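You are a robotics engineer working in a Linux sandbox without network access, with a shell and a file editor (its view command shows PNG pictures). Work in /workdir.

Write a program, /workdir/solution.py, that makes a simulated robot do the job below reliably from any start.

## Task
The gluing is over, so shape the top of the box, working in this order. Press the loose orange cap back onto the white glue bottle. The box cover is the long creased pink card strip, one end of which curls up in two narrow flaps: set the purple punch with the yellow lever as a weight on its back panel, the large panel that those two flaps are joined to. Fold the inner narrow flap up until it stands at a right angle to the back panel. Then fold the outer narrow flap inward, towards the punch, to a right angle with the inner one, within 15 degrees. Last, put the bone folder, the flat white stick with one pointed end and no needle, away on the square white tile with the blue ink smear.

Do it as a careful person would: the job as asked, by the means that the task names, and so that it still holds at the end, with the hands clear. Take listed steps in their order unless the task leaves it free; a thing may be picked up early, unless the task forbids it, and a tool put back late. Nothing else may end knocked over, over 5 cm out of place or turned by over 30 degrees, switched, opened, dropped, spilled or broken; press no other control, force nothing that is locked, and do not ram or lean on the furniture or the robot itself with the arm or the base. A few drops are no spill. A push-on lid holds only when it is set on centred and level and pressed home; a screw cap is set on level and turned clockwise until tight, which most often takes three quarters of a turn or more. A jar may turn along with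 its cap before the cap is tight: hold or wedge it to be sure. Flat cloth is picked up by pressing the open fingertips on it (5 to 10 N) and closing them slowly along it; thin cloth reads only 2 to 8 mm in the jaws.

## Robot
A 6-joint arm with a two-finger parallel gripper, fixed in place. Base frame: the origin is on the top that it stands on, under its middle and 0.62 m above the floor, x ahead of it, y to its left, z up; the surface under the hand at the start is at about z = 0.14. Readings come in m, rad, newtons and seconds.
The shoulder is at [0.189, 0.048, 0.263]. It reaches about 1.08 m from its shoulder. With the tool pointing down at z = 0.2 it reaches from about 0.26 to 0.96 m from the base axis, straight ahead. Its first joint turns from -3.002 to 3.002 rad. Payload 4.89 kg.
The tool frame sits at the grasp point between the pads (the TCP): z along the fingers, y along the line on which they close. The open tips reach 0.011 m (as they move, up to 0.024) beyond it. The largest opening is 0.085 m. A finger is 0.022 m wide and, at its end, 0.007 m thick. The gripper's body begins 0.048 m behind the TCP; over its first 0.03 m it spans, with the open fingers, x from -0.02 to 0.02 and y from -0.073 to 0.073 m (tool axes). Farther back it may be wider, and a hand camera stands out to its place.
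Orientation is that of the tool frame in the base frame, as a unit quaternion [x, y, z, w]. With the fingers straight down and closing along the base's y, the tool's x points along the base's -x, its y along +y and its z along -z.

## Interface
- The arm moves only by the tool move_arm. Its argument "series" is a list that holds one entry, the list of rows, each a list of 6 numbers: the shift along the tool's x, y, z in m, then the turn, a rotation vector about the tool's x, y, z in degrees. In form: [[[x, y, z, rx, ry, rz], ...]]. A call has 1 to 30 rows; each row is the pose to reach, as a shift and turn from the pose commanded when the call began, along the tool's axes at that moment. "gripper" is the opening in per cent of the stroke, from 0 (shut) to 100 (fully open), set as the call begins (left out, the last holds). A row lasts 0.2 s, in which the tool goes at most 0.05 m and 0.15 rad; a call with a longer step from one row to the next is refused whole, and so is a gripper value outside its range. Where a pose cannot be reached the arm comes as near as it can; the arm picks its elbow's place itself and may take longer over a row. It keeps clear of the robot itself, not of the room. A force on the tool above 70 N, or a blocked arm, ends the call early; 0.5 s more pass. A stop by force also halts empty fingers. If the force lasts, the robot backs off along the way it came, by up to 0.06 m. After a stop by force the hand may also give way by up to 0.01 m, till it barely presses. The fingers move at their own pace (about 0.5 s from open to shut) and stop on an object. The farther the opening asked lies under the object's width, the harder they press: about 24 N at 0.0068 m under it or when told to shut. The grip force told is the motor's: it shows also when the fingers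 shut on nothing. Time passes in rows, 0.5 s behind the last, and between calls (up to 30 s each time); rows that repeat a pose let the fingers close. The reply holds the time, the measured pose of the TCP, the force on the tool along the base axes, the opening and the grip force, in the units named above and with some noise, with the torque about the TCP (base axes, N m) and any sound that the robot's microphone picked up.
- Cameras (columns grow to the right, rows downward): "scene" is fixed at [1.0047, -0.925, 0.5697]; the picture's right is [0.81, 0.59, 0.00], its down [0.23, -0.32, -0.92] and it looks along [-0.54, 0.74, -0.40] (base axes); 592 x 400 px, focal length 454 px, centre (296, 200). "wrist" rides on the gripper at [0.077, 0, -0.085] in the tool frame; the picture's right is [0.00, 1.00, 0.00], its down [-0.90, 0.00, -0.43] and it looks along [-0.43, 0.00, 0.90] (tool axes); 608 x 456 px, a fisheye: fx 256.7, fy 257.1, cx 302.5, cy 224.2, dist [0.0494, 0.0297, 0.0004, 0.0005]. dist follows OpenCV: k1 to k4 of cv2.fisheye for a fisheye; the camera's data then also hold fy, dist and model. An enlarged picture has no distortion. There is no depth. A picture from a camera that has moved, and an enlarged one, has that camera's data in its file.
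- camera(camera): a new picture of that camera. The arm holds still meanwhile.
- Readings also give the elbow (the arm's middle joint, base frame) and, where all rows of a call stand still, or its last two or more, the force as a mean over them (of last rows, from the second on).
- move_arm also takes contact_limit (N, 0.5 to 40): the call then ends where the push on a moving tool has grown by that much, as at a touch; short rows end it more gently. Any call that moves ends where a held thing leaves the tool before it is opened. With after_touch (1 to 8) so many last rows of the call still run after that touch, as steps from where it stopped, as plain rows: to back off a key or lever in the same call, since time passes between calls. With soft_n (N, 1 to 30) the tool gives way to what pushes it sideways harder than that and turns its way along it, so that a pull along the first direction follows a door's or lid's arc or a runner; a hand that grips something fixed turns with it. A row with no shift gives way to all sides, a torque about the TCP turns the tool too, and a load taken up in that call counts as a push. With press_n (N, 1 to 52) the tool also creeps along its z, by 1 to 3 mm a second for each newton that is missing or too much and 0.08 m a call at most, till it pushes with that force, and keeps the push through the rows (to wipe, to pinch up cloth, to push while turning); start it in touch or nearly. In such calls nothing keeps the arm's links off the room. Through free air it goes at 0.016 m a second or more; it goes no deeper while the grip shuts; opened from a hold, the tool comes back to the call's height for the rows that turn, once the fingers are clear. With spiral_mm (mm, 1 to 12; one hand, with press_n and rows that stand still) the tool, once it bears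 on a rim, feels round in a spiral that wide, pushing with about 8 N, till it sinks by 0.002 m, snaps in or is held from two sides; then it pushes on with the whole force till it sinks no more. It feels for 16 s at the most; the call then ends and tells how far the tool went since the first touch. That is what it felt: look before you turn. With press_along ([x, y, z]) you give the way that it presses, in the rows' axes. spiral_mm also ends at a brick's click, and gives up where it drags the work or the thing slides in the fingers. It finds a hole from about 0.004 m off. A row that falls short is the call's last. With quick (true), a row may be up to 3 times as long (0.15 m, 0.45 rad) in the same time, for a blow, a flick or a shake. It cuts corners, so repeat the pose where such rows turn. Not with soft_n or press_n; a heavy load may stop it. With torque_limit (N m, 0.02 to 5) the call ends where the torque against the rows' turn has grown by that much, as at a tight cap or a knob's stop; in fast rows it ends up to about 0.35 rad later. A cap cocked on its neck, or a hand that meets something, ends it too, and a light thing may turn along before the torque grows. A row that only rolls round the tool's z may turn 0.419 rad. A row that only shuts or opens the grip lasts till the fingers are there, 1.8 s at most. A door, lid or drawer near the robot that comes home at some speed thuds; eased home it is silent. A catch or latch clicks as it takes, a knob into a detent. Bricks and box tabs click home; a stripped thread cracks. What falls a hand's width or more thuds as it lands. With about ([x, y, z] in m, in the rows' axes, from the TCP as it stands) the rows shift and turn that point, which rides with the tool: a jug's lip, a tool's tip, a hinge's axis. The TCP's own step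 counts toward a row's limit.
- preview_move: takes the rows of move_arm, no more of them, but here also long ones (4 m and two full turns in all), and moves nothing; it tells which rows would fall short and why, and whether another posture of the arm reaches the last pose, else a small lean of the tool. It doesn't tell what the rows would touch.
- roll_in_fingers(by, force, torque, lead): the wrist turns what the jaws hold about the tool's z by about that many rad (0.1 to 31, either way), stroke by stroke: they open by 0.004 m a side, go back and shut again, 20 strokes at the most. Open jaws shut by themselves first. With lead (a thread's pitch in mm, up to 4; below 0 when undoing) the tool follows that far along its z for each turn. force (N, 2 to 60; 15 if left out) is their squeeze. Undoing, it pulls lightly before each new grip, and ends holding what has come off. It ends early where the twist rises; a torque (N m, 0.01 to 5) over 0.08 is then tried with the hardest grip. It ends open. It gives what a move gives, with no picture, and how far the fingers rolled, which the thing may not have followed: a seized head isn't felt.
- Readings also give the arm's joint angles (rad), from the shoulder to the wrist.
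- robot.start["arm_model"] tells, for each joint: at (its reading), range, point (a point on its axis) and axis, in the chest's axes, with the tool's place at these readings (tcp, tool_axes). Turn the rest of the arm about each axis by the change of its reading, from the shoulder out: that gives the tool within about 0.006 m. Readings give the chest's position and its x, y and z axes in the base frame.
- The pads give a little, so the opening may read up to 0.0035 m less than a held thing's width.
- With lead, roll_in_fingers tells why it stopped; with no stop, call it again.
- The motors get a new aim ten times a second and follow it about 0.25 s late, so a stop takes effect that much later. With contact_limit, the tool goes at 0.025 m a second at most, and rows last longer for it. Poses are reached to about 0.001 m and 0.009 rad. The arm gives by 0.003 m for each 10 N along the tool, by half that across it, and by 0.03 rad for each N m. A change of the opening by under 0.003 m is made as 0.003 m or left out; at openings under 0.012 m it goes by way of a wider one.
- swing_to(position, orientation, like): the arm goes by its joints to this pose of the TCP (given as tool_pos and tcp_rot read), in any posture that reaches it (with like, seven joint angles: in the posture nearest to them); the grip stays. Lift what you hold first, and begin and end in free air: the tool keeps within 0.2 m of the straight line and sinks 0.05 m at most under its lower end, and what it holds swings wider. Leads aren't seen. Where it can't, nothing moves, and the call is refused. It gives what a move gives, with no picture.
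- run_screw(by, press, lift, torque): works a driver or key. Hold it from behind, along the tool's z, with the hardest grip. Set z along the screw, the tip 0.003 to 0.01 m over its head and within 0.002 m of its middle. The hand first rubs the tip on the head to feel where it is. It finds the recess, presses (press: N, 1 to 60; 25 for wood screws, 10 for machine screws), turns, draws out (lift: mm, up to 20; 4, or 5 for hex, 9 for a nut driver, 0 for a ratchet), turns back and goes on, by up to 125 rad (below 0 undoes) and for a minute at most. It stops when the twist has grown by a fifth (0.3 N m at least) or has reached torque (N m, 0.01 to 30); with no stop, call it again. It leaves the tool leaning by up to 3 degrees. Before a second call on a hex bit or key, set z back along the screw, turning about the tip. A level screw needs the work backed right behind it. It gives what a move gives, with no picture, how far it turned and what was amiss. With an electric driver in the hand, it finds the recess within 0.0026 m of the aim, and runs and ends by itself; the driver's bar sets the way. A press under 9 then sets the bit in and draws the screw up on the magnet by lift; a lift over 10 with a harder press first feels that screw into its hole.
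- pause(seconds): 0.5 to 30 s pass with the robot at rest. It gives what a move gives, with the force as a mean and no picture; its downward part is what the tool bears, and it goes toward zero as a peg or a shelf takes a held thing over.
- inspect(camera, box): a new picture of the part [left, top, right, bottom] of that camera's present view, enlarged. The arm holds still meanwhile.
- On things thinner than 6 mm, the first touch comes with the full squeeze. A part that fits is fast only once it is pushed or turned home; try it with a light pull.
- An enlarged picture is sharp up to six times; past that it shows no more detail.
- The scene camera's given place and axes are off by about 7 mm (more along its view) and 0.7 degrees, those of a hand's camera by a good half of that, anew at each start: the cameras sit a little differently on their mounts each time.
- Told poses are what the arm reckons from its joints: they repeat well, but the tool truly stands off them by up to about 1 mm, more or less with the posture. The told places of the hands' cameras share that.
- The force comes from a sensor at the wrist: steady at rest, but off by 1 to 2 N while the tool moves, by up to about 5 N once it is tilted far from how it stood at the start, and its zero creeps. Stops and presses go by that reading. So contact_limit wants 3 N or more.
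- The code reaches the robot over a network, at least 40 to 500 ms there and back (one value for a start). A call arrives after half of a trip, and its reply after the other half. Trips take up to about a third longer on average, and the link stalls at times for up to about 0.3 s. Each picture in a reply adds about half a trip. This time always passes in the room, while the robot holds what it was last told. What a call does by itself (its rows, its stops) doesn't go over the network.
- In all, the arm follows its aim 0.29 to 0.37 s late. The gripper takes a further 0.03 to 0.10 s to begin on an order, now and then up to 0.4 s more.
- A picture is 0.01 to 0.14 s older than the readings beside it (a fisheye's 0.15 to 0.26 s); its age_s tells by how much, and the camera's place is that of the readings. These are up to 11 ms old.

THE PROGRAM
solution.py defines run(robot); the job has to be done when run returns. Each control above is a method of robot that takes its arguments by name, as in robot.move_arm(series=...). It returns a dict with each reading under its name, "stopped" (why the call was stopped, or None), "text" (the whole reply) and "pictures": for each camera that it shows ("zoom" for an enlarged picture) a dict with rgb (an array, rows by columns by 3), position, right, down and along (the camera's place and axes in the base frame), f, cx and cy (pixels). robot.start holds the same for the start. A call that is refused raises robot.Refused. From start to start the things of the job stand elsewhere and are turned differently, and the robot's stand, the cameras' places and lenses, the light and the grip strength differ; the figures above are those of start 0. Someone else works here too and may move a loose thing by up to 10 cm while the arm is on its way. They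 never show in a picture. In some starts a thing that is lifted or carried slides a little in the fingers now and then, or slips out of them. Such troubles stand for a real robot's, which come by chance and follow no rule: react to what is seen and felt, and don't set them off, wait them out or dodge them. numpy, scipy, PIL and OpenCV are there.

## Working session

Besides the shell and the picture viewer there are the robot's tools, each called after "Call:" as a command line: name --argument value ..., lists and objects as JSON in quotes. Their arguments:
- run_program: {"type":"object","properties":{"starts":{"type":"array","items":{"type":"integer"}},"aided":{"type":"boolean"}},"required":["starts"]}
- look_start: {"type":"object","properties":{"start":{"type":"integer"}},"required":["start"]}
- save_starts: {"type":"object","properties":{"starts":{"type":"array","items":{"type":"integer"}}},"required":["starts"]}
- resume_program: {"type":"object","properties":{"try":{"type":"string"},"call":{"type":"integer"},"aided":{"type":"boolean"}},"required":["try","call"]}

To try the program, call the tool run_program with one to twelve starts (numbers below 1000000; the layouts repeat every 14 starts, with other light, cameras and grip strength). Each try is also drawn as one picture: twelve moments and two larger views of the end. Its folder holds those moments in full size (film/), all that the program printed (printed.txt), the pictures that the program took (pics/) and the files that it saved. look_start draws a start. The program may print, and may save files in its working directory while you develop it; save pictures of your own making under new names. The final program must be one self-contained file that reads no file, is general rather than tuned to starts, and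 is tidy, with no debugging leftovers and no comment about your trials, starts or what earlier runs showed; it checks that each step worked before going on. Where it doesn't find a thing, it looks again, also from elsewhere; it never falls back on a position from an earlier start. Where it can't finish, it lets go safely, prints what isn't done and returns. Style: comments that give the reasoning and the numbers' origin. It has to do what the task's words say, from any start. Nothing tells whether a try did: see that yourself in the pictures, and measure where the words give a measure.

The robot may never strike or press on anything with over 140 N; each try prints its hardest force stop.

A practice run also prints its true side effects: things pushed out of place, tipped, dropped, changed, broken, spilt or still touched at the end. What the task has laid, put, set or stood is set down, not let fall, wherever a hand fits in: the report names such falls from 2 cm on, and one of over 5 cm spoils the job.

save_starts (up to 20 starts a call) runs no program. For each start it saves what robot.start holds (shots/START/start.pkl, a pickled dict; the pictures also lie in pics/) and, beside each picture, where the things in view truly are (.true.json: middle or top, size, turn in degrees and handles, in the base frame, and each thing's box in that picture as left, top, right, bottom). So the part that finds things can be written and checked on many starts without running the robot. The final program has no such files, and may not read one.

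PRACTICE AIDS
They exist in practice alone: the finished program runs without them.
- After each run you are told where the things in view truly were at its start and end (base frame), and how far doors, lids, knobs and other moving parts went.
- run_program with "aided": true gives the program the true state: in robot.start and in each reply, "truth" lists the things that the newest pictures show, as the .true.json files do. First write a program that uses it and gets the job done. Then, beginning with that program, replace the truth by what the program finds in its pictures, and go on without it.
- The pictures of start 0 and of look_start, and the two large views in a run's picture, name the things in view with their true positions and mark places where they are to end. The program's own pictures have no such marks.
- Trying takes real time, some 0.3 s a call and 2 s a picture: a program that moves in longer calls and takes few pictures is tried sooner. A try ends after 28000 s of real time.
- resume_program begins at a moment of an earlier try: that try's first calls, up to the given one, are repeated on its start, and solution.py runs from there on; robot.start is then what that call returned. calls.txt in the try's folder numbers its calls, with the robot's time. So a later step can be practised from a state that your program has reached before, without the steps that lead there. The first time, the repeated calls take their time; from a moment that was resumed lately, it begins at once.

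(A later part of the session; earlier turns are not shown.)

```bash
cd /workdir && ls && wc -l src/*.py solution.py && cat dev/build.sh && cat src/0_head.py src/1_shapes.py
```

```text
all.py
dev
pics
runs
shots
solution.py
src
start0
    62 src/0_head.py
   200 src/1_shapes.py
   349 src/2_vision.py
   201 src/3_arm.py
   304 src/4_bench.py
   410 src/5_job.py
  1526 solution.py
  3052 total
cd /workdir; cat src/*.py > solution.py; [ "$1" = final ] || cat dev/tail.py >> solution.py; python3 -c "import ast;ast.parse(open('solution.py').read())"; python3 -m pyflakes solution.py 2>/dev/null; wc -l solution.py
"""Cap the glue, weight the box cover, fold its two flaps, put the bone folder away.

Everything is located with the wrist camera.  Its mount is first calibrated on the texture of what
lies on the table; then the known shape of each thing is fitted to the colour outlines in the
pictures.  Each step looks again just before it acts, checks its result, and is repeated if need be.

Units are metres, newtons and degrees; places are in the base frame.
"""
import copy
import itertools
import re
from dataclasses import dataclass, field, replace
from functools import cached_property, lru_cache

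import cv2
import numpy as np
from scipy import ndimage
from scipy.optimize import least_squares
from scipy.spatial import ConvexHull
from scipy.spatial.transform import Rotation

X, Y, Z = np.eye(3)


class Setback(Exception):
    """An attempt went wrong in a way that a fresh look and another attempt may mend."""


def unit(v):
    return v / np.linalg.norm(v, axis=-1, keepdims=True)


def turn(axis, degrees):
    return Rotation.from_rotvec(np.radians(degrees) * axis).as_matrix()


def heading(v):
    return float(np.degrees(np.arctan2(v[1], v[0])))


def wrap(degrees):
    return (degrees + 180) % 360 - 180


def apart(one, other):
    """The level distance between the places of two things or poses."""
    return float(np.linalg.norm((one.place - other.place)[:2]))


class Frame:
    """Anything with a `place` and `axes` (columns: its own x, y and z)."""

    def world(self, points):
        return np.asarray(points) @ self.axes.T + self.place

    def local(self, points):
        return (np.asarray(points) - self.place) @ self.axes

    def shifted(self, by):
        return replace(self, place=self.place + by)


# ------------------------------------------------------------------------------------------------
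# Shapes.  Sizes were measured in rectified close-up pictures.  A thing's origin is the middle of
# its underside, and it is made of convex parts.
# ------------------------------------------------------------------------------------------------
CAP_HEIGHT, CAP_WIDTH = 0.030, 0.017
BOTTLE_HEIGHT = 0.132                  # to the nozzle's tip
CAP_SEAT = 0.107                       # rim of the pressed-on cap above the bottle's foot
PUNCH_LENGTH, PUNCH_WIDTH = 0.064, 0.069
FOLDER_LENGTH, FOLDER_WIDTH, FOLDER_HEIGHT = 0.177, 0.020, 0.007
TILE_SIDE, TILE_HEIGHT = 0.108, 0.007
CARD_WIDTH, PANEL = 0.080, 0.092       # the back panel and the front panel are equally long
INNER_FLAP, OUTER_FLAP = 0.0343, 0.025 # the strip between the two panels is like the inner flap
CARD_THICKNESS = 0.001
HINGE = np.array([-PANEL / 2, 0, CARD_THICKNESS / 2])   # middle of the inner flap's crease
# Where a fit of the creases begins: inner flap, outer flap, and the two at the far end.
CURLED = (25.0, 55.0, 5.0, 10.0)
FULL_OPENING = 0.085
FINGER_HALF = 0.011                    # half a finger's width


class Part:
    """A convex body, given by its corners.  Its colour is None where it is too dark to be seen."""

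    def __init__(self, colour, corners):
        self.colour, self.corners = colour, np.asarray(corners, float)
        self.middle = self.corners.mean(axis=0)
        self.radius = np.linalg.norm(self.corners - self.middle, axis=1).max()

    def placed(self, frame):
        return Part(self.colour, frame.world(self.corners))

    @cached_property
    def faces(self):
        planes = np.unique(ConvexHull(self.corners).equations.round(6), axis=0)
        return planes[:, :3], planes[:, 3]

    def heights(self, points):
        """How far each point lies above each face: below zero for all faces if it is inside."""
        normals, offsets = self.faces
        return points @ normals.T + offsets

    def gap(self, points, most):
        """A lower bound, up to `most`, of the distance from the nearest of the points."""
        near = points[np.sum((points - self.middle) ** 2, axis=1) < (self.radius + most) ** 2]
        return self.heights(near).max(axis=1).min(initial=most)

    def entry_depths(self, eye, rays):
        """How far along each ray from the eye it enters the part; infinite where it misses."""
        sight = self.middle - eye
        if np.max(rays @ sight) ** 2 < sight @ sight - self.radius ** 2:
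            return np.full(len(rays), np.inf)
        slopes = rays @ self.faces[0].T + 1e-12
        depths = -self.heights(eye) / slopes
        enter = np.where(slopes < 0, depths, 0).max(axis=1)
        return np.where(enter < np.where(slopes > 0, depths, np.inf).min(axis=1), enter, np.inf)

    @cached_property
    def surface(self):
        """Points all over the part, about 4 mm apart."""
        ticks = [np.arange(axis.min(), axis.max() + 0.004, 0.004) for axis in self.corners.T]
        grid = np.stack(np.meshgrid(*ticks), axis=-1).reshape(-1, 3)
        heights = self.heights(grid)
        height = heights.max(axis=1, keepdims=True)
        return (grid - height * self.faces[0][heights.argmax(axis=1)])[np.abs(height[:, 0]) < 0.0025]


def lathe(*rings):
    """Corners of a round body from its (radius, height) rings."""
    angles = np.linspace(0, 2 * np.pi, 24, endpoint=False)
    return np.array([(r * np.cos(a), r * np.sin(a), z) for r, z in rings for a in angles])


def slab(length, width, radius, z):
    """Corners of a level rectangle with rounded corners."""
    return np.array([(sx * (length / 2 - radius + radius * np.cos(a)),
                      sy * (width / 2 - radius + radius * np.sin(a)), z)
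                     for sx in (-1, 1) for sy in (-1, 1) for a in np.linspace(0, np.pi / 2, 5)])


def flap_direction(angle):
    """Which way a flap points, in the card's axes, when it is raised by `angle` from flat."""
    return np.array([-np.cos(np.radians(angle)), 0, np.sin(np.radians(angle))])


def card_parts(inner, outer, bottom, front):
    """The strip runs along x, flaps at -x.  Each crease's angle is taken from its neighbour."""
    def panel(start, direction, *rungs):
        skin = CARD_THICKNESS / 2 * np.array([-direction[2], 0, direction[0]])
        return Part('pink', [start + along * direction + side * half * Y + face * skin
                             for along, half in rungs for side in (-1, 1) for face in (-1, 1)])

    half, far = CARD_WIDTH / 2, HINGE + PANEL * X
    up, on = flap_direction(inner), flap_direction(180 - bottom)
    return [panel(HINGE, X, (0, half), (PANEL, half)),
            panel(far, on, (0, half), (INNER_FLAP, half)),
            panel(far + INNER_FLAP * on, flap_direction(180 - bottom - front),
                  (0, half), (PANEL, half)),
            panel(HINGE, up, (0, half), (INNER_FLAP, half)),
            panel(HINGE + INNER_FLAP * up, flap_direction(inner + outer), (0, half),
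                  (OUTER_FLAP - 0.007, half), (OUTER_FLAP - 0.002, half - 0.002),
                  (OUTER_FLAP, half - 0.007))]


CAP_CORNERS = lathe((CAP_WIDTH / 2, 0), (CAP_WIDTH / 2, CAP_HEIGHT))
FOLDER_OUTLINE = [(x, side * half) for side in (-1, 1) for x, half in (
    (-0.0885, 0.0095), (0.04, 0.0102), (0.06, 0.009), (0.075, 0.0055), (0.0885, 0.001))]
BOTTLE_PARTS = [Part('label', lathe((0.0165, 0.001), (0.0175, 0.004), (0.0175, 0.082), (0.011, 0.094))),
                Part('orange', lathe((0.011, 0.094), (0.011, 0.106)))]
CAPPED = 'capped bottle'
RIGID_PARTS = {
    'cap': [Part('orange', CAP_CORNERS)],
    'bottle': BOTTLE_PARTS + [Part('white', lathe((0.0062, 0.106), (0.0045, 0.120),
                                                  (0.001, BOTTLE_HEIGHT)))],
    CAPPED: BOTTLE_PARTS + [Part('orange', CAP_CORNERS + CAP_SEAT * Z)],
    # The lever rises towards +x.
    'punch': [Part('purple', np.vstack([
                  slab(PUNCH_LENGTH - 2 * inset, PUNCH_WIDTH - 2 * inset, 0.017 - inset, z)
                  for inset, z in ((0, 0.009), (0, 0.022), (0.0025, 0.028), (0.008, 0.0305))])),
              Part('yellow', np.vstack([
                  slab(0.031, 0.029, 0.008, z) @ turn(Y, -17).T + (0.0272, 0, 0.035)
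                  for z in (-0.002, 0.002)])),
              Part(None, np.vstack([slab(PUNCH_LENGTH - 0.002, PUNCH_WIDTH - 0.002, 0.016, z)
                                    for z in (0, 0.009)]))],
    # The pointed end is at +x.  The lower half of the sides lies in shade.
    'folder': [Part(colour, [(x, y, z) for x, y in FOLDER_OUTLINE for z in heights])
               for colour, heights in (('white', (0.004, FOLDER_HEIGHT - 0.001)), (None, (0, 0.003)))],
    'tile': [Part('inked', np.vstack([slab(TILE_SIDE, TILE_SIDE, 0.002, z)
                                      for z in (0.002, TILE_HEIGHT)]))],
}


@dataclass(frozen=True, eq=False)
class Thing(Frame):
    shape: str
    place: np.ndarray = field(default_factory=lambda: np.zeros(3))
    axes: np.ndarray = field(default_factory=lambda: np.eye(3))
    creases: np.ndarray = field(default_factory=lambda: np.array(CURLED))

    @property
    def yaw(self):
        return heading(self.axes[:, 0])

    @property
    def tilt(self):
        return float(np.degrees(np.arccos(np.clip(self.axes[2, 2], -1, 1))))

    @cached_property
    def parts(self):
        own = card_parts(*self.creases) if self.shape == 'card' else RIGID_PARTS[self.shape]
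        return [part.placed(self) for part in own]

    def changed(self, step):
        """The thing after a step as made by `freedom`."""
        spin = Rotation.from_rotvec(step[3:6], degrees=True).as_matrix()
        return Thing(self.shape, self.place + step[:3], spin @ self.axes, self.creases + step[6:])

    def seen_from(self, frame):
        return replace(self, place=frame.local(self.place), axes=frame.axes.T @ self.axes)

    def riding(self, frame):
        """The thing, given in this frame's terms, in the base frame."""
        return replace(self, place=frame.world(self.place), axes=frame.axes @ self.axes)


def freedom(shifts=(), turns=(), creases=(0, 0, 0, 0)):
    """The ways in which a fit may change a thing, a row each, scaled to the change expected."""
    rows = [np.r_[s, np.zeros(7)] for s in shifts] + [np.r_[0, 0, 0, t, 0, 0, 0, 0] for t in turns]
    return np.array(rows + [np.r_[np.zeros(6), c] for c in np.diag(creases) if c.any()])


def tip_reach(opening):
    """How far the tips stand beyond the TCP: they swing on 57 mm links, from 11 to 24 mm."""
    return 0.024 - 0.057 + np.sqrt(0.057 ** 2 - (opening / 2 - 0.0063) ** 2)


@lru_cache(maxsize=None)
def hand_parts(opening):
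    """The hand in the tool frame: the parts that its camera sees, and the rest."""
    def prism(x_range, outline):
        return Part(None, [(x, y, z) for y, z in outline for x in x_range])

    def block(x_range, half, z_range):
        return prism(x_range, itertools.product((-half, half), z_range))

    gap, tip = opening / 2, tip_reach(opening)
    seen = [block((-0.02, 0.02), 0.03, (-0.05, -0.08))]
    for s in (-1, 1):
        seen.append(prism((-FINGER_HALF, FINGER_HALF),
                          [(s * gap, tip), (s * (gap + 0.007), tip), (s * (gap + 0.013), tip - 0.007),
                           (s * (gap + 0.013), tip - 0.04), (s * gap, tip - 0.04)]))
        seen.append(prism((-0.018, 0.018),
                          [(s * gap, tip - 0.04), (s * (gap + 0.031), tip - 0.042),
                           (s * (0.062 + 0.25 * gap), -0.06 - 0.4 * gap),
                           (s * (0.058 + 0.25 * gap), -0.072 - 0.5 * gap), (s * 0.005, -0.09)]))
    unseen = [Part(None, lathe((0.04, -0.1), (0.045, -0.24))[::2]),   # motor housing and flange
              block((-0.056, -0.033), 0.018, (-0.08, -0.122)),           # plug box
              block((0.04, 0.1), 0.02, (-0.083, -0.12))]                 # camera and bracket
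    return seen, unseen
```

```bash
cd /workdir && cat src/2_vision.py
```

```text
# ------------------------------------------------------------------------------------------------
# Seeing
# ------------------------------------------------------------------------------------------------
def flooded(mask, rgb, maybe):
    """The mask grown through the `maybe` pixels, by up to 20 px, as far as the nearest real edges."""
    gap = cv2.distanceTransform(np.uint8(~mask), cv2.DIST_L2, 3)
    markers = np.where(ndimage.binary_erosion(mask), 1, 2 * ((gap > 20) | ~(maybe | mask)))
    return mask | (cv2.watershed(cv2.GaussianBlur(rgb, (0, 0), 1), markers.astype(np.int32)) == 1)


def colour_masks(rgb):
    """Which pixels show which colour.  The limits lie midway between the things' colours and the
    dark brown table (hue 12, saturation 0.3, value 0.2), with room for casts and shade."""
    smooth = cv2.GaussianBlur(rgb.astype(np.float32) / 255, (0, 0), 0.6)
    hue, sat, val = cv2.split(cv2.cvtColor(smooth, cv2.COLOR_RGB2HSV))
    hue, chroma = (hue + 60) % 360 - 60, sat * val
    # Being nearly as bright as the brightest pixel nearby parts white things from glare round them.
    bright = val > np.maximum(0.33, 0.58 * ndimage.maximum_filter(val, 11))
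    # Pink in shade is much like the table, so no limit alone parts the two.
    reddish = (hue > -10) & (hue < 17) & (sat > 0.3)
    masks = {'orange': (hue > 18) & (hue < 39) & (sat > 0.36) & (chroma > 0.12),
             'yellow': (hue > 36) & (hue < 62) & (sat > 0.35) & (chroma > 0.16),
             'pink': flooded(reddish & (chroma > 0.15), rgb, reddish & (chroma > 0.07)),
             'purple': ((hue > 243) | (hue < -35)) & (sat > 0.13) & (chroma > 0.035),
             'white': (sat < 0.25) & bright}
    masks['label'] = masks['white'] | masks['orange'] | (bright & (hue > 18) & (hue < 60))
    masks['inked'] = masks['white']
    masks['vivid'] = masks['orange'] & (hue < 32) & (sat > 0.54)    # wood is paler than the cap
    # Print, ink, highlights and the flowered patch are holes in a face, not outlines.
    for colour in ('pink', 'purple', 'yellow', 'label', 'inked'):
        masks[colour] = ndimage.binary_fill_holes(masks[colour])
    masks['bare'] = (chroma < 0.13) & (val < 0.42)
    masks['blueness'] = (smooth[..., 2] - smooth[..., 0]) / (val + 0.01)
    return masks


def true_to_edges(mask, rgb):
    """The mask with its outline moved to where the colour is halfway between that inside and that
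    outside.  A fixed limit alone lets blur fatten bright faces and thin shaded ones."""
    image, disc = rgb.astype(np.float32), cv2.getStructuringElement(cv2.MORPH_ELLIPSE, (5, 5))
    core, grown = (change(mask.astype(np.float32), disc) for change in (cv2.erode, cv2.dilate))
    weights = [cv2.GaussianBlur(zone, (0, 0), 1.5) for zone in (core, 1 - grown)]
    inner, outer = (cv2.GaussianBlur(image * zone[..., None], (0, 0), 1.5) / (weight[..., None] + 1e-9)
                    for zone, weight in zip((core, 1 - grown), weights))
    nearer = np.sum((image - (inner + outer) / 2) * (inner - outer), axis=-1) > 0
    return np.where((grown > core) & (np.minimum(*weights) > 1e-3), nearer, mask)


WHITES = {'white', 'label', 'inked'}    # no edge shows between any two of these


def sample(image, pixels, outside=0.0):
    """The image's values at fractional (column, row) places."""
    return ndimage.map_coordinates(image, [pixels[..., 1], pixels[..., 0]], output=float, order=1,
                                   cval=outside)


@dataclass(frozen=True, eq=False)
class Calibration:
    """The wrist camera's mount error (shift and turn in its own axes), and gains for its colours."""
    mount: np.ndarray
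    gains: np.ndarray


UNCALIBRATED = Calibration(np.zeros(6), np.ones(3))
MEAN_COLOUR = np.array([105.0, 88.0, 79.0])


class Picture:
    """A picture of the wrist camera, with the hand as it stood.  `clear` marks the pixels that are
    lit and not hidden by the hand."""

    def __init__(self, data, hand, opening, calibration):
        self.data, self.hand, self.opening = data, hand, opening
        self.rgb = np.clip(data['rgb'] * calibration.gains, 0, 255).astype(np.uint8)
        self.masks, self.distances = colour_masks(self.rgb), {}
        told_axes = np.column_stack([data['right'], data['down'], data['along']])
        self.eye = data['position'] + told_axes @ calibration.mount[:3]
        self.axes = told_axes @ Rotation.from_rotvec(calibration.mount[3:]).as_matrix()
        rows, columns = np.indices(self.rgb.shape[:2])
        # The lens goes dark at 1.2 focal lengths from the middle.
        lit = np.hypot(columns - data['cx'], rows - data['cy']) < 1.13 * data['f']
        fingers = [part.placed(hand) for part in hand_parts(opening)[0]]
        self.clear = ndimage.binary_erosion(lit, iterations=2) & ~self.cover(fingers, grow=3)

    def past(self, held):
        """The same picture without the pixels of a thing in the hand."""
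        other = copy.copy(self)
        other.clear = self.clear & ~self.cover(held.riding(self.hand).parts, grow=8)
        return other

    def project(self, points):
        x, y, z = np.moveaxis((points - self.eye) @ self.axes, -1, 0)
        radius = np.hypot(x, y) + 1e-12
        angle = np.minimum(np.arctan2(radius, z), 1.5)
        scale = angle * np.polyval([*self.data['dist'][::-1], 1], angle ** 2) / radius
        return np.stack([self.data['cx'] + self.data['f'] * scale * x,
                         self.data['cy'] + self.data['fy'] * scale * y], axis=-1)

    def outline(self, corners):
        """Weights that blend a convex part's corners into points about 3 px apart on its outline."""
        rays = corners - self.eye
        ahead = unit(rays.mean(axis=0))
        across = np.linalg.svd(ahead[None])[2][1:].T
        flat = rays @ across / np.maximum(rays @ ahead, 1e-3)[:, None]
        ring = cv2.convexHull(flat.astype(np.float32), returnPoints=False).ravel()
        ring = np.append(ring, ring[0])
        length = np.r_[0, np.cumsum(np.linalg.norm(np.diff(unit(rays[ring]), axis=0), axis=1))]
        count = max(36, int(length[-1] * self.data['f'] / 3))
        at = np.interp(np.linspace(0, length[-1], count, endpoint=False), length, np.arange(len(ring)))
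        edge, weights = at.astype(int), np.zeros((count, len(corners)))
        weights[np.arange(count), ring[edge]] += 1 - at % 1
        weights[np.arange(count), ring[edge + 1]] += at % 1
        return weights

    def cover(self, parts, grow=0):
        """The pixels that these convex parts cover, grown by so many pixels."""
        mask = np.zeros(self.rgb.shape[:2], np.uint8)
        for part in parts:
            pixels = self.project(self.outline(part.corners) @ part.corners)
            cv2.fillPoly(mask, [np.round(pixels).astype(np.int32)], 1)
        return cv2.dilate(mask, np.ones((2 * grow + 1,) * 2, np.uint8)) > 0

    def distance(self, colour):
        """Each pixel's distance from the colour's outline: below zero inside the colour."""
        if colour not in self.distances:
            inside = true_to_edges(self.masks[colour], self.rgb).astype(np.uint8)
            depth, gap = (cv2.distanceTransform(m, cv2.DIST_L2, cv2.DIST_MASK_PRECISE)
                          for m in (inside, 1 - inside))
            self.distances[colour] = np.where(inside, 0.5 - depth, np.minimum(gap, 200) - 0.5)
        return self.distances[colour]


class Plan:
    """A grid over the half of the robot's reach in which the table stands."""
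    LOW, HIGH = np.array([0.2, -0.85]), np.array([1.15, 0.25])

    def __init__(self, cell):
        self.cell = cell
        axes = [np.arange(low, high, cell) for low, high in zip(self.LOW, self.HIGH)]
        self.xy = np.stack(np.meshgrid(*axes), axis=-1)
        self.shape = self.xy.shape[:2]

    def points(self, z):
        return np.dstack([self.xy, np.full(self.shape, z)])

    def cells(self, points):
        return (points[..., :2] - self.LOW) / self.cell

    def warp(self, picture, z, *images):
        """Images of a picture laid onto the level plane at z, and where that picture sees it."""
        points = self.points(z)
        pixels = picture.project(points).astype(np.float32)
        seen, *laid = (cv2.remap(image.astype(np.float32), pixels, None, cv2.INTER_LINEAR)
                       for image in (picture.clear, *images))
        # Beyond 63 degrees from the vertical, things smear too much.
        steep = np.linalg.norm(points - picture.eye, axis=-1) < 2.2 * (picture.eye[2] - z)
        return (seen > 0.99) & steep, *laid

    def share(self, pictures, colour, z):
        """For each cell at height z, the share of the pictures seeing it that show the colour;
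        a little less where only few see it."""
        views = [self.warp(picture, z, picture.masks[colour]) for picture in pictures]
        count = sum(seen.astype(np.float32) for seen, _ in views)
        return sum(seen * mask for seen, mask in views) / (count + 0.3)


def colour_gains(pictures):
    """Gains that take out the camera's cast and brightness.  They give the look round the mean
    colour that it has through a neutral camera, which is mostly that of the table."""
    mean = np.vstack([picture.rgb[picture.clear] for picture in pictures]).mean(axis=0)
    return np.clip(MEAN_COLOUR / mean, 0.75, 1.33)


def mount_error(pictures, table):
    """The error of the camera's told mount; None if too little is seen.

    The told mount is several millimetres off, too much for the nozzle and the flaps.  The true
    one makes the rays through the same speck of texture meet, from whichever side it is seen.
    """
    plan, sift, features = Plan(0.001), cv2.SIFT_create(contrastThreshold=0.02), []
    for picture in pictures:
        seen, grey = plan.warp(picture, table, cv2.cvtColor(picture.rgb, cv2.COLOR_RGB2GRAY))
        inner = cv2.erode(seen.astype(np.uint8), np.ones((21, 21), np.uint8))
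        keys = [key for key in sift.detect(grey.astype(np.uint8), inner) if key.size < 14]
        keys, looks = sift.compute(grey.astype(np.uint8), keys)
        if len(keys) > 1:
            spots = np.array([[*(plan.LOW + plan.cell * np.array(key.pt)), table] for key in keys])
            features.append((picture, spots, unit(spots - picture.eye) @ picture.axes, looks))
    pairs = []
    for (one, spots1, rays1, looks1), (two, spots2, rays2, looks2) in \
            itertools.combinations(features, 2):
        near = np.linalg.norm(spots1[:, None] - spots2, axis=-1) < 0.04
        for match in cv2.BFMatcher().knnMatch(looks1, looks2, 2, near.astype(np.uint8)):
            if len(match) == 2 and match[0].distance < min(220, 0.7 * match[1].distance):
                pairs.append([(one.eye, one.axes, rays1[match[0].queryIdx]),
                              (two.eye, two.axes, rays2[match[0].trainIdx])])
    if len(pairs) < 60:
        return None
    eyes, axes, rays = (np.array([[view[k] for view in pair] for pair in pairs]) for k in range(3))

    def misses(mount):
        eye = eyes + axes @ mount[:3]
        ray = np.einsum('nvij,nvj->nvi', axes, rays @ Rotation.from_rotvec(mount[3:]).as_matrix().T)
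        gaps = np.sum((eye[:, 1] - eye[:, 0]) * unit(np.cross(ray[:, 0], ray[:, 1])), axis=1)
        # Scales: 0.5 mm of noise in a match; the stated mount errors of 4 mm and 0.4 degrees.
        return np.r_[gaps / 0.0005, mount[:3] / 0.004, mount[3:] / 0.007]

    mount = np.zeros(6)
    for tolerance in (5, 1):
        mount = least_squares(misses, mount, loss='cauchy', f_scale=tolerance, x_scale=0.005).x
    return mount


@dataclass
class Sighting:
    thing: Thing
    score: float        # 0 to 1: how well colours and outline agree with the shape
    in_view: float      # the share of its outline that the best picture shows


def visible_outline(picture, parts, others):
    """For each coloured part, the weights of its outline points that the picture should show as an edge
    of its colour, and the share of all such edges that lies in view."""
    shown, total = {}, 0
    for index, part in enumerate(parts):
        if part.colour is None:
            continue
        weights = picture.outline(part.corners)
        points = weights @ part.corners
        depths, rays = np.linalg.norm(points - picture.eye, axis=1), unit(points - picture.eye)
        outward = unit(np.cross(rays, np.roll(rays, 1, axis=0) - np.roll(rays, -1, axis=0)))
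        outward *= np.sign(np.sum(outward * (rays - rays.mean(axis=0))))
        beside = unit(rays + 2.5 / picture.data['f'] * outward)
        # What lies just outside the outline must be neither in front nor of a like colour.
        rest = [other for other in parts + others if other is not part]
        hits = np.array([other.entry_depths(picture.eye, beside) for other in rest] + [depths + 1])
        alike = WHITES if part.colour in WHITES else {part.colour}
        first = hits.argmin(axis=0)
        edge = np.array([other.colour not in alike for other in rest] + [True])[first]
        edge &= hits.min(axis=0) > depths - 0.002
        total += np.sum(edge | (first >= len(parts) - 1))
        shown[index] = weights[edge & (sample(picture.clear, picture.project(points)) > 0.99)]
    return shown, sum(map(len, shown.values())) / max(total, 1)


def fit(thing, pictures, ways, neighbours=()):
    """Change the thing in the given ways until its outline lies on the colour edges.

    Gauss-Newton steps, with a tolerance (px) for stray points that narrows as the fit closes in.
    One more unknown, the swell, takes up how much blur fattens the masks.
    """
    others = [part for neighbour in neighbours for part in neighbour.parts]
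    amounts, swell = np.zeros(len(ways)), 0.0

    def residuals(variants):
        """Outline errors of several variants of the thing, for the first variant's points."""
        errors, fills, views = [np.zeros((len(variants), 0))], [[0.0]], []
        for picture in pictures:
            shown, share = visible_outline(picture, variants[0].parts, others)
            views.append(share)
            # From nearer than 0.2 m, the shape's own errors outgrow a pixel.
            scale = min(1.0, np.linalg.norm(thing.place - picture.eye) / 0.2)
            for index, weights in shown.items():
                part = variants[0].parts[index]
                if len(weights):
                    points = weights @ np.array([each.parts[index].corners for each in variants])
                    pixels = picture.project(points)
                    errors.append(scale * sample(picture.distance(part.colour), pixels))
                    inward = picture.project(0.8 * points[0] + 0.2 * part.middle)
                    fills.append(sample(picture.masks[part.colour], inward))
        return np.hstack(errors), np.concatenate(fills).mean(), views

    for tolerance in (12, 8, 5, 3, 2, 1.5, 1, 1, 1):
        nudges = np.vstack([np.zeros(len(ways)), 0.02 * np.eye(len(ways))])
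        errors = residuals([thing.changed((amounts + n) @ ways) for n in nudges])[0]
        slopes = np.column_stack([(errors[1:] - errors[0]).T / 0.02, np.ones(errors.shape[1])])
        # Neighbouring points err alike, so each counts a fifth against the prior.
        weights = 0.2 / (1 + ((errors[0] + swell) / tolerance) ** 2) ** 2
        prior = np.r_[np.ones(len(ways)), 25 * tolerance ** 2]
        step = np.linalg.solve(slopes.T * weights @ slopes + np.diag(prior),
                               -slopes.T @ (weights * (errors[0] + swell))
                               - prior * np.r_[amounts, swell])
        amounts, swell = amounts + step[:-1], float(np.clip(swell + step[-1], -1, 1))
    fitted = thing.changed(amounts @ ways)
    errors, filled, views = residuals([fitted])
    on_edge = np.sum(np.abs(errors + swell) < 1.8) / max(errors.size, 30)
    # Of many pictures, a few must show it: from one side alone, much looks alike.
    support = min(1.0, 0.4 + 0.25 * sum(views)) if len(pictures) > 2 else 1.0
    return Sighting(fitted, float(on_edge * filled * support), max(views))


# What a search looks for: a colour, the heights at which it shows, and the turns after which the
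# footprint looks about the same (none for a round thing).
SEARCH = {'cap': ('vivid', (0.015,), ()),
          'bottle': ('label', (0.03, 0.055, 0.08), ()),
          'punch': ('purple', (0.022,), (0, 90, 180, 270)),
          'card': ('pink', (0.005,), (0, 180)),
          'folder': ('white', (0.004,), (0, 180)),
          'tile': ('inked', (TILE_HEIGHT,), (0,))}


def guesses(name, model, pictures, table, within):
    """Rough poses of a thing like `model`, up to `within` from it: where its footprint best
    matches its colour, seen from above."""
    colour, heights, alike = SEARCH[name]
    plan, parts = Plan(0.003), Thing(model.shape, creases=model.creases).parts
    footprint = np.vstack([part.corners for part in parts if part.colour == parts[0].colour])
    middle = (footprint.min(axis=0) + footprint.max(axis=0)) / 2 * X
    footprint = footprint - middle
    share = np.prod([plan.share(pictures, colour, table + height) for height in heights], axis=0)
    reach = int(np.abs(footprint[:, :2]).max() * 1.3 / plan.cell) + 6
    yaws, scores = range(0, 180, 6) if alike else [0], []
    for yaw in yaws:
        inside = np.zeros((2 * reach + 1,) * 2, np.uint8)
        corners = np.round((footprint @ turn(Z, yaw).T)[:, :2] / plan.cell + reach)
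        cv2.fillConvexPoly(inside, cv2.convexHull(corners.astype(np.int32)), 1)
        rim = cv2.dilate(inside, np.ones((9, 9), np.uint8)) - cv2.dilate(inside, np.ones((3, 3)))
        scores.append(cv2.filter2D(share, -1, inside / inside.sum() - 0.7 * rim / rim.sum(),
                                   borderType=cv2.BORDER_CONSTANT))
    best, best_yaw = np.max(scores, axis=0), np.argmax(scores, axis=0)
    best[np.linalg.norm(plan.xy - model.place[:2], axis=-1) > within] = 0
    if name == 'tile':      # the smear makes its middle 0.1 bluer than the square as a whole
        blueness = plan.share(pictures, 'blueness', table + TILE_HEIGHT)
        best *= cv2.blur(blueness, (11, 11)) - cv2.blur(blueness, (25, 25)) > 0.04
    least = max(0.15, 0.5 * best.max())
    for _ in range(4):
        cell = np.unravel_index(best.argmax(), best.shape)
        if best[cell] < least:
            return
        for extra in alike or (0,):
            axes = turn(Z, yaws[best_yaw[cell]] + extra)
            yield replace(model, place=np.r_[plan.xy[cell], table] - axes @ middle, axes=axes)
        best[np.linalg.norm(plan.xy - plan.xy[cell], axis=-1) < 0.03] = 0


def fit_flaps(card, pictures, neighbours):
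    """The card with its flaps fitted anew, from each stage of the folding.

    A flap seen edge-on hardly shows in the score, so a fit that agrees with what was expected wins
    a close contest, and no fit builds on an earlier one's error.
    """
    ways = freedom([0.005 * X, 0.005 * Y], [3 * Z], (15, 10, 1, 1))
    sightings = [fit(replace(card, creases=np.r_[stage, card.creases[2:]]), pictures, ways, neighbours)
                 for stage in (CURLED[:2], (90, CURLED[1]), (90, 90))]
    return max(sightings, key=lambda each:
               each.score - 0.0005 * np.abs(each.thing.creases - card.creases).sum())
```

```bash
cd /workdir && cat src/3_arm.py src/4_bench.py
```

```text
# ------------------------------------------------------------------------------------------------
# The arm.  Its lengths are those of robot.start["arm_model"].
# ------------------------------------------------------------------------------------------------
SHOULDER = np.array([0.06, 0.0, 0.263])     # where the first two joints' axes cross
ARM_LENGTH = 0.425 + 0.392                  # upper arm and forearm, stretched
SIDE_STEP = 0.134                           # the hand stands this far left of the arm's plane
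WRIST_LINK, HAND_LENGTH = 0.100, 0.242
MOST_TWIST = 165                            # the last joint ends at 175 degrees
CAMERA, CAMERA_SLANT = np.array([0.077, 0.0, -0.085]), 25.5     # in the tool frame


@dataclass(frozen=True, eq=False)
class Pose(Frame):
    """A pose of the hand.  With no yaw and no pitch the fingers point down, close along the
    base's y, and the camera is on the robot's side.  A pitch below zero leans the tips away from
    the camera's side.  The line on which the fingers close is always level."""
    place: np.ndarray
    yaw: float = 0.0
    pitch: float = 0.0

    @cached_property
    def axes(self):
        return turn(Z, self.yaw) @ np.diag([-1.0, 1.0, -1.0]) @ turn(Y, self.pitch)

    @staticmethod
    def like(frame):
        pitch = np.degrees(np.arctan2(frame.axes[2, 0], -frame.axes[2, 2]))
        return Pose(frame.place, heading(frame.axes[:, 1]) - 90, float(pitch))

    def putting(self, point, place):
        """The same attitude, with this point of the tool frame at that place."""
        return replace(self, place=place - self.axes @ point)

    @cached_property
    def bearing(self):
        """The first joint's angle."""
        wrist = self.world(-HAND_LENGTH * Z) - SHOULDER
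        return heading(wrist) - np.degrees(np.arcsin(SIDE_STEP / max(np.hypot(*wrist[:2]), SIDE_STEP)))

    @property
    def twist(self):
        """The last joint's angle, near enough."""
        return wrap(self.yaw - self.bearing)

    @cached_property
    def wrist(self):
        """The middles of the two wrist housings and of the forearm's end."""
        centre, left = self.world(-HAND_LENGTH * Z), turn(Z, self.bearing) @ Y
        root = centre - WRIST_LINK * unit(np.cross(self.axes[:, 2], left))
        return np.array([centre, root, root - SIDE_STEP * left])

    @property
    def slack(self):
        """How much the arm has to spare; 10 mm are kept back, as a stretched arm moves badly."""
        return ARM_LENGTH - 0.01 - np.linalg.norm(self.wrist[2] - SHOULDER)

    @property
    def reachable(self):
        return self.slack >= 0 and abs(self.twist) <= MOST_TWIST

    def raised(self, height):
        """The pose higher up, drawn in towards the robot as far as the arm's reach demands."""
        pose = self.shifted(height * Z)
        while pose.slack < 0:
            pose = pose.shifted((pose.slack - 0.001) * (turn(Z, pose.bearing) @ X))
        return pose


def between(poses, step, swing=7.0):
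    """Poses along the way through these, at most `step` and `swing` apart, without the first.
    The hand turns the way round that its last joint allows."""
    way = []
    for one, two in zip(poses, poses[1:]):
        start, end = (np.r_[pose.place, pose.bearing + pose.twist, pose.pitch] for pose in (one, two))
        count = max(np.linalg.norm((end - start)[:3]) / step, np.hypot(*(end - start)[3:]) / swing)
        rows = np.linspace(start, end, max(1, int(np.ceil(count))) + 1)[1:]
        way += [Pose(row[:3], *row[3:]).raised(0) for row in rows]
    return way


class Arm:
    """Turns poses into rows, and keeps the newest readings."""

    def __init__(self, robot):
        self.robot, self.readings = robot, robot.start
        self.snapped = False        # set whenever a snap is heard

    @property
    def hand(self):
        return Thing('hand', np.array(self.readings['tool_pos'], float),
                     Rotation.from_quat(self.readings['tcp_rot']).as_matrix())

    @property
    def pose(self):
        return Pose.like(self.hand)

    @property
    def opening(self):
        return round(float(np.clip(self.readings['gripper_width'], 0, FULL_OPENING)), 3)

    def follow(self, way, **options):
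        """Go through the poses, a row each, and rest at the last.  Tells why it stopped, if so."""
        way = way + way[-1:]
        for first in range(0, len(way), 30):
            hand = self.hand
            rows = [[*hand.local(pose.place).tolist(),
                     *Rotation.from_matrix(hand.axes.T @ pose.axes).as_rotvec(degrees=True).tolist()]
                    for pose in way[first:first + 30]]
            self.readings = self.robot.move_arm(series=[rows], **options)
            self.snapped |= bool(re.search(r'heard.*(snap|click)', self.readings['text']))
            if self.readings['stopped']:
                return self.readings['stopped']
        return None

    def move(self, *poses, step=0.04, **options):
        """Go through free air."""
        stopped = self.follow(between([self.pose, *poses], step), **options)
        if stopped or np.linalg.norm(self.pose.place - poses[-1].place) > 0.01:
            raise Setback(f'the arm did not get where it should ({stopped})')

    def feel(self, near, far, force):
        """Go to `near` and creep on to `far`, until something pushes back.  Tells if it did.
        Rows of 1.5 mm keep the overshoot, which comes of the arm's lag, to a few newtons."""
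        way = between([self.pose, near], 0.005) + between([near, far], 0.0015)
        return self.follow(way, contact_limit=force) is not None

    def push(self, force):
        """Push straight down with up to this force; the arm gives by 0.3 mm for each newton."""
        deeper = self.pose.shifted(-(0.0003 * force + 0.004) * Z)
        if self.follow(between([self.pose, deeper], 0.001), contact_limit=force) is None:
            # Rows count from the commanded pose, so take back what the arm has given.
            self.follow([self.pose.shifted(self.pose.place - deeper.place)])

    def set_opening(self, opening):
        self.follow([self.pose] * 3, gripper=100 * float(np.clip(opening / FULL_OPENING, 0, 1)))


# ------------------------------------------------------------------------------------------------
# Keeping clear
# ------------------------------------------------------------------------------------------------
AMPLE, SCANT = 0.015, 0.002     # more room than AMPLE is no better; less than SCANT is none
FLAT = 0.003                    # what lies as flat as the card's back panel is no obstacle


def cloud(things):
    """Points all over the things, as far as they can be in the way."""
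    return np.vstack([part.surface[part.surface[:, 2] > thing.place[2] + FLAT]
                      for thing in things for part in thing.parts] + [np.zeros((0, 3))])


def room(poses, parts, points):
    """The least gap, up to AMPLE, between the points and the parts riding with the hand or the
    arm's wrist, whose housings reach 60 mm from their middles."""
    least = AMPLE
    for pose in poses:
        local = pose.local(points)
        local = local[np.sum(local ** 2, axis=1) < 0.26 ** 2]
        for part in parts:
            least = part.gap(local, least) if least > 0 else least
        high = points[points[:, 2] > pose.wrist[:, 2].min() - 0.06 - AMPLE]
        least = np.linalg.norm(high[:, None] - pose.wrist, axis=-1).min(initial=least + 0.06) - 0.06
    return least


def whole_hand(opening):
    return list(itertools.chain(*hand_parts(round(opening, 3))))


def column(pose):
    """The pose and the way straight down to it."""
    return [pose.raised(height) for height in (0, 0.015, 0.03, 0.06, 0.09, 0.12)]


def choose(options, room_for):
    """Of (cost, option) pairs, the option whose room less its cost is greatest; None if none has
    room.  A cost tells how much room one would give up to avoid the option."""
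    best, best_worth = None, -np.inf
    for cost, option in sorted(options, key=lambda pair: pair[0]):
        if AMPLE - cost <= best_worth:
            break
        gap = room_for(option)
        if gap >= SCANT and gap - cost > best_worth:
            best, best_worth = option, gap - cost
    return best


@dataclass(frozen=True, eq=False)
class Grip:
    """A way to take a thing: where the tips' lowest edge is, in the thing's frame; the hand's yaw
    against the thing's; its pitch; and how far it is open on the way in."""
    spot: np.ndarray
    yaw: float
    pitch: float
    opening: float

    def on(self, thing):
        edge = np.array([-FINGER_HALF * np.sign(self.pitch), 0, tip_reach(self.opening)])
        level = Thing(thing.shape, thing.place, turn(Z, thing.yaw))
        return Pose(thing.place, thing.yaw + self.yaw, self.pitch).putting(edge, level.world(self.spot))


# ------------------------------------------------------------------------------------------------
# What is where, and how things are moved
# ------------------------------------------------------------------------------------------------
NAMES = ('bottle', 'punch', 'card', 'tile', 'folder', 'cap')    # the plainest to find come first
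ON_TABLE = freedom([0.02 * X, 0.02 * Y], [15 * Z])
FOUND = 0.45            # right sightings score 0.5 to 1, most wrong ones under 0.3
NEARBY = 0.13           # someone may move a thing by 0.1
ALOFT = 0.19            # TCP above the table at which the tips clear the bottle by 30 mm
# The usual height of a load's underside: a slip from there does no harm, and the fingers pass over
# the fallen thing without dragging it along.
LOW = 0.04
# Ways to carry, the best first: the load's height, and how much air it is to have under it.
CARRYING = ((LOW, 0.028), (LOW, 0), (0.065, 0), (0.16, 0))

# Looking round: (x, y, height of the TCP above the table, yaw, pitch).  The first ring sees the
# reachable table from all sides, as the calibration needs; the second fills in between and beyond.
RINGS = [[(0.60, -0.20, 0.26, 0, 0), (0.74, -0.42, 0.22, 0, 0), (0.62, -0.38, 0.22, 90, -15),
          (0.60, -0.30, 0.22, 0, -25), (0.62, -0.32, 0.23, -90, -10), (0.60, -0.36, 0.24, -170, 10)],
         [(0.60, -0.55, 0.22, -90, 0), (0.42, -0.50, 0.24, -30, 0), (0.42, -0.22, 0.26, 60, 0),
          (0.58, -0.10, 0.28, 60, -10), (0.80, -0.25, 0.24, 0, -10), (0.76, -0.50, 0.20, -40, -15)]]


class Moved(Exception):
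    """Something stands elsewhere than when the plan was made, so a new plan is needed."""


@dataclass
class Load:
    name: str
    thing: Thing        # in the tool frame
    origin: Thing       # as it stood before it was taken
    width: float


def pose_for(held, goal):
    """The hand's pose that brings a thing, given in the tool frame, to the goal."""
    axes = goal.axes @ held.axes.T
    return Pose.like(Thing('hand', goal.place, axes)).putting(held.place, goal.place)


class Bench:
    """The table with its things as last seen, and the arm that looks at them and moves them."""

    def __init__(self, robot):
        self.robot, self.arm = robot, Arm(robot)
        self.table = 0.14           # as told; measured once the camera is calibrated
        self.calibration = UNCALIBRATED
        self.things = {}
        self.held = None
        self.fallen = set()         # what has slipped out and not been taken up since
        self.overview = []          # the pictures of the last look round

    def others(self, *names):
        return [thing for name, thing in self.things.items() if name not in names]

    # --- looking

    def photograph(self):
        data = self.robot.camera(camera='wrist')['pictures']['wrist']
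        return Picture(data, self.arm.hand, self.arm.opening, self.calibration)

    def sight(self, name, pictures, *reaches):
        """The best sighting of a thing, from its last place and from guesses within these reaches
        of that."""
        last = self.things.get(name, Thing(name))
        seeds = [last] if name in self.things else []
        for reach in reaches:
            seeds += guesses(name, last, pictures, self.table, reach)
        if name == 'bottle':
            seeds = [replace(seed, shape=shape) for seed in seeds for shape in ('bottle', CAPPED)]
        ways = [ON_TABLE]
        # One picture alone cannot tell a shift from a bent crease, or from lying on something.
        if len(pictures) > 1 and name == 'card':
            ways.append(freedom(creases=(10, 0, 3, 3)))
        if len(pictures) > 1 and name in self.fallen:
            ways.append(freedom([0.004 * Z], [3 * X, 3 * Y]))
        sightings = [fit(seed, pictures, np.vstack(ways), self.others(name)) for seed in seeds]
        # Where the bottle's top is out of view, it is taken to be as it was.
        return max(sightings, key=lambda each: each.score + 0.1 * (each.thing.shape == last.shape),
                   default=Sighting(last, 0, 0))

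    def find_all(self, pictures):
        """Search the pictures for every thing, and tell which are missing."""
        missing = []
        for name in NAMES:
            if name == 'cap' and self.cap_is_set():
                self.things.pop(name, None)
                continue
            sighting = self.sight(name, pictures, NEARBY, np.inf)
            if sighting.score > FOUND:
                self.things[name] = sighting.thing
            else:
                missing.append(name)
        return missing

    def cap_is_set(self):
        return any(thing.shape == CAPPED for thing in self.things.values())

    def measure_table(self, pictures):
        """The level at which the things' outlines agree best, seen from all sides."""
        levels = [fit(thing, pictures, np.vstack([ON_TABLE, freedom([0.01 * Z])]),
                      self.others(name)).thing.place[2] for name, thing in self.things.items()]
        self.table = float(np.median(levels or [self.table]))
        self.things = {name: thing.shifted((self.table - thing.place[2]) * Z)
                       for name, thing in self.things.items()}

    def survey(self):
        """Look round until every thing is found."""
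        pictures, missing = [], NAMES
        for ring in RINGS:
            for x, y, height, yaw, pitch in ring:
                self.travel(Pose(np.array([x, y, self.table + height]), yaw, pitch), FULL_OPENING)
                pictures.append(self.photograph())
            if self.calibration is UNCALIBRATED:
                mount = mount_error(pictures, self.table)
                if mount is None:
                    continue
                self.calibration = Calibration(mount, colour_gains(pictures))
                pictures = [Picture(each.data, each.hand, each.opening, self.calibration)
                            for each in pictures]
                self.find_all(pictures)
                self.measure_table(pictures)
            self.overview, missing = pictures, self.find_all(pictures)
            if not missing:
                return
        raise Setback('not found: ' + ', '.join(missing))

    def glance(self, *targets, refine=True):
        """Take a picture, in which the targets must be seen, and tell which things have moved.
        These are brought up to date; with `refine`, so are the targets."""
        picture = self.photograph()
        pictures, moved = [picture.past(self.held.thing) if self.held else picture], []
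        for name, last in list(self.things.items()):
            sighting = self.sight(name, pictures)
            if name in targets or (sighting.in_view > 0.3 and sighting.score < 0.6):
                elsewhere = self.sight(name, pictures, NEARBY)
                if elsewhere.score > max(FOUND, sighting.score + 0.1) and elsewhere.in_view > 0.4:
                    sighting = elsewhere
            seen = sighting.in_view > (0.15 if name in targets else 0.6)
            if seen and sighting.score > (FOUND if name in targets else 0.7):
                # Single sightings of a thing at rest differ by up to 8 mm.
                if apart(sighting.thing, last) > 0.012:
                    moved.append(name)
                if name in moved or (refine and name in targets):
                    self.things[name] = sighting.thing
            elif name in targets and not (seen and sighting.score > 0.3):
                raise Setback(f'the {name} is not to be seen where it was')
        return moved

    def confirm(self, target, refine=True):
        """A last look before acting on a plan."""
        moved = self.glance(target, refine=refine)
        if moved:
            raise Moved(' and '.join(f'the {name}' for name in moved))

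    # --- moving

    def aloft(self, pose):
        return pose.raised(max(0.0, self.table + ALOFT - pose.place[2]))

    def rise(self):
        if self.arm.pose.place[2] < self.table + ALOFT - 0.005:
            self.arm.move(self.aloft(self.arm.pose))

    def travel(self, goal, opening):
        """With an empty hand: up, across above everything, and down to the goal."""
        self.rise()
        self.arm.move(self.aloft(goal), goal, gripper=100 * opening / FULL_OPENING)

    def room_to_take(self, name, grip, thing=None):
        thing = thing or self.things[name]
        pose, points = grip.on(thing), cloud(self.others(name))
        if not pose.reachable:
            return -np.inf
        # What it lies on is not in the way.
        points = points[points[:, 2] > thing.place[2] + FLAT]
        return room(column(pose), whole_hand(grip.opening), points)

    def approach(self, name, grip):
        """Come to 40 mm above the grip, looking from high up and again from there."""
        self.travel(self.aloft(grip.on(self.things[name])), grip.opening)
        for _ in range(2):
            self.confirm(name)
            self.arm.move(grip.on(self.things[name]).raised(0.04))
        return grip.on(self.things[name])

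    def close_on(self, name, width):
        """Shut the fingers, and note how the thing sits in them: they centre and square it."""
        self.arm.set_opening(width - 0.012)
        # The pads give by up to 3.5 mm.
        if not width - 0.006 < self.arm.opening < width + 0.004:
            raise Setback(f'the fingers closed to {self.arm.opening} m on the {name}')
        origin = self.things.pop(name)
        self.fallen.discard(name)
        thing = origin.seen_from(self.arm.hand)
        if name != 'cap':
            across = thing.axes[:, 1] * np.sign(thing.axes[1, 1])
            thing = replace(thing, axes=Rotation.align_vectors([Y], [across])[0].as_matrix() @ thing.axes)
        self.held = Load(name, thing.shifted(-thing.place[1] * Y), origin, self.arm.opening)

    def pick(self, name, grip, width):
        pose = self.approach(name, grip)
        if self.arm.feel(pose, pose, force=5):
            raise Setback(f'the fingers met something on the way to the {name}')
        self.close_on(name, width)
        self.arm.move(self.arm.pose.raised(LOW), step=0.01)

    def holding(self):
        return self.held is not None and self.arm.opening > self.held.width - 0.004

    def check_load(self):
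        if not self.holding():
            raise Setback(f'the {self.held.name} slipped out')

    def maybe_solid(self, plan, height):
        """The cells at this height through which no picture shows bare table.  That takes in all
        the things that have no shape here, but also the air just above mats and paper."""
        return plan.share(self.overview, 'bare', self.table + height) < 0.05

    def route(self, start, goal):
        """A way for the load, straight or with one corner.  Where it can, it stays low and goes
        round things, so that a slip does no harm."""
        load, points, plan = self.held.thing.parts, cloud(self.others()), Plan(0.01)
        parts = whole_hand(self.arm.opening) + load
        crowding = ndimage.gaussian_filter(self.maybe_solid(plan, LOW).astype(float), 4)

        def at_height(pose, height):
            underside = min(pose.world(part.corners)[:, 2].min() for part in load)
            return pose.raised(self.table + height - underside)

        def toll(one, two):
            """The length of a stretch; where something may stand, it counts fourfold."""
            spots = plan.cells(np.linspace(one.place, two.place, 20))
            return apart(one, two) * (1 + 3 * sample(crowding, spots, outside=1).mean())

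        def room_for(option):
            way, shadow = option
            way = between(way, 0.015, 10)
            return room(way, parts, points) if room(way, shadow, points) > 0 else -np.inf

        options = []
        for rank, (height, depth) in enumerate(CARRYING):
            first, last = at_height(start, height), at_height(goal, height)
            down = -depth * start.axes[2]
            shadow = [Part(None, np.vstack([part.corners, part.corners + down])) for part in load]
            if room([first, last], parts + shadow, points) <= 0:
                continue
            for shift in itertools.product(np.arange(-0.24, 0.25, 0.06), repeat=2):
                corner = (start.place + goal.place)[:2] / 2 + shift
                for turned in (last, first):    # it turns before the corner, or after it
                    via = replace(turned, place=np.r_[corner, turned.place[2]])
                    cost = 0.015 * rank + 0.01 * (toll(first, via) + toll(via, last))
                    if via.slack >= 0:
                        options.append((cost + 0.001 * (turned is first), ([first, via, last], shadow)))
        option = choose(options, room_for)
        if option is None:
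            raise Setback(f'there is no free way for the {self.held.name}')
        return option[0]

    def carry(self, goal):
        """Bring the load to the goal, a pose above the place where it is to go."""
        self.arm.move(*self.route(self.arm.pose, goal), goal, step=0.02)
        self.check_load()

    def note_left(self, level):
        name, thing = self.held.name, self.held.thing.riding(self.arm.hand)
        self.things[name] = Thing(name, np.r_[thing.place[:2], level], turn(Z, thing.yaw))
        self.held = None

    def release(self, level):
        """Leave the load standing at this level: open the fingers by 6 mm a side, and rise."""
        self.note_left(level)
        self.arm.set_opening(self.arm.opening + 0.016)
        self.arm.move(self.arm.pose.raised(0.03), step=0.015)
        self.rise()

    def set_down(self, goal):
        """Lower the load until it stands, and let go.  It may have slid down in the fingers."""
        pose = pose_for(self.held.thing, goal)
        touched = self.arm.feel(pose.raised(0.006), pose.shifted(-0.008 * Z), force=4)
        self.check_load()
        if not touched or self.arm.pose.place[2] > pose.place[2] + 0.02:
            raise Setback(f'the {self.held.name} did not come to stand where it should')
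        self.release(goal.place[2])

    def let_go(self):
        """After a setback: put what is still held back where it came from, or else down where it
        is, and rise."""
        if self.holding():
            try:
                self.arm.move(self.arm.pose.raised(0.01))
                self.carry(pose_for(self.held.thing, self.held.origin).raised(LOW))
                self.set_down(self.held.origin)
            except Setback:
                if self.holding():
                    floor = pose_for(self.held.thing, self.held.origin).place[2] - 0.01
                    pose = self.arm.pose
                    self.arm.feel(pose, pose.shifted((floor - pose.place[2]) * Z), force=4)
        if self.held:
            # The next search begins where the hand last had it.
            self.fallen.add(self.held.name)
            self.note_left(self.table)
        self.arm.set_opening(self.arm.opening + 0.012)
        self.rise()
```

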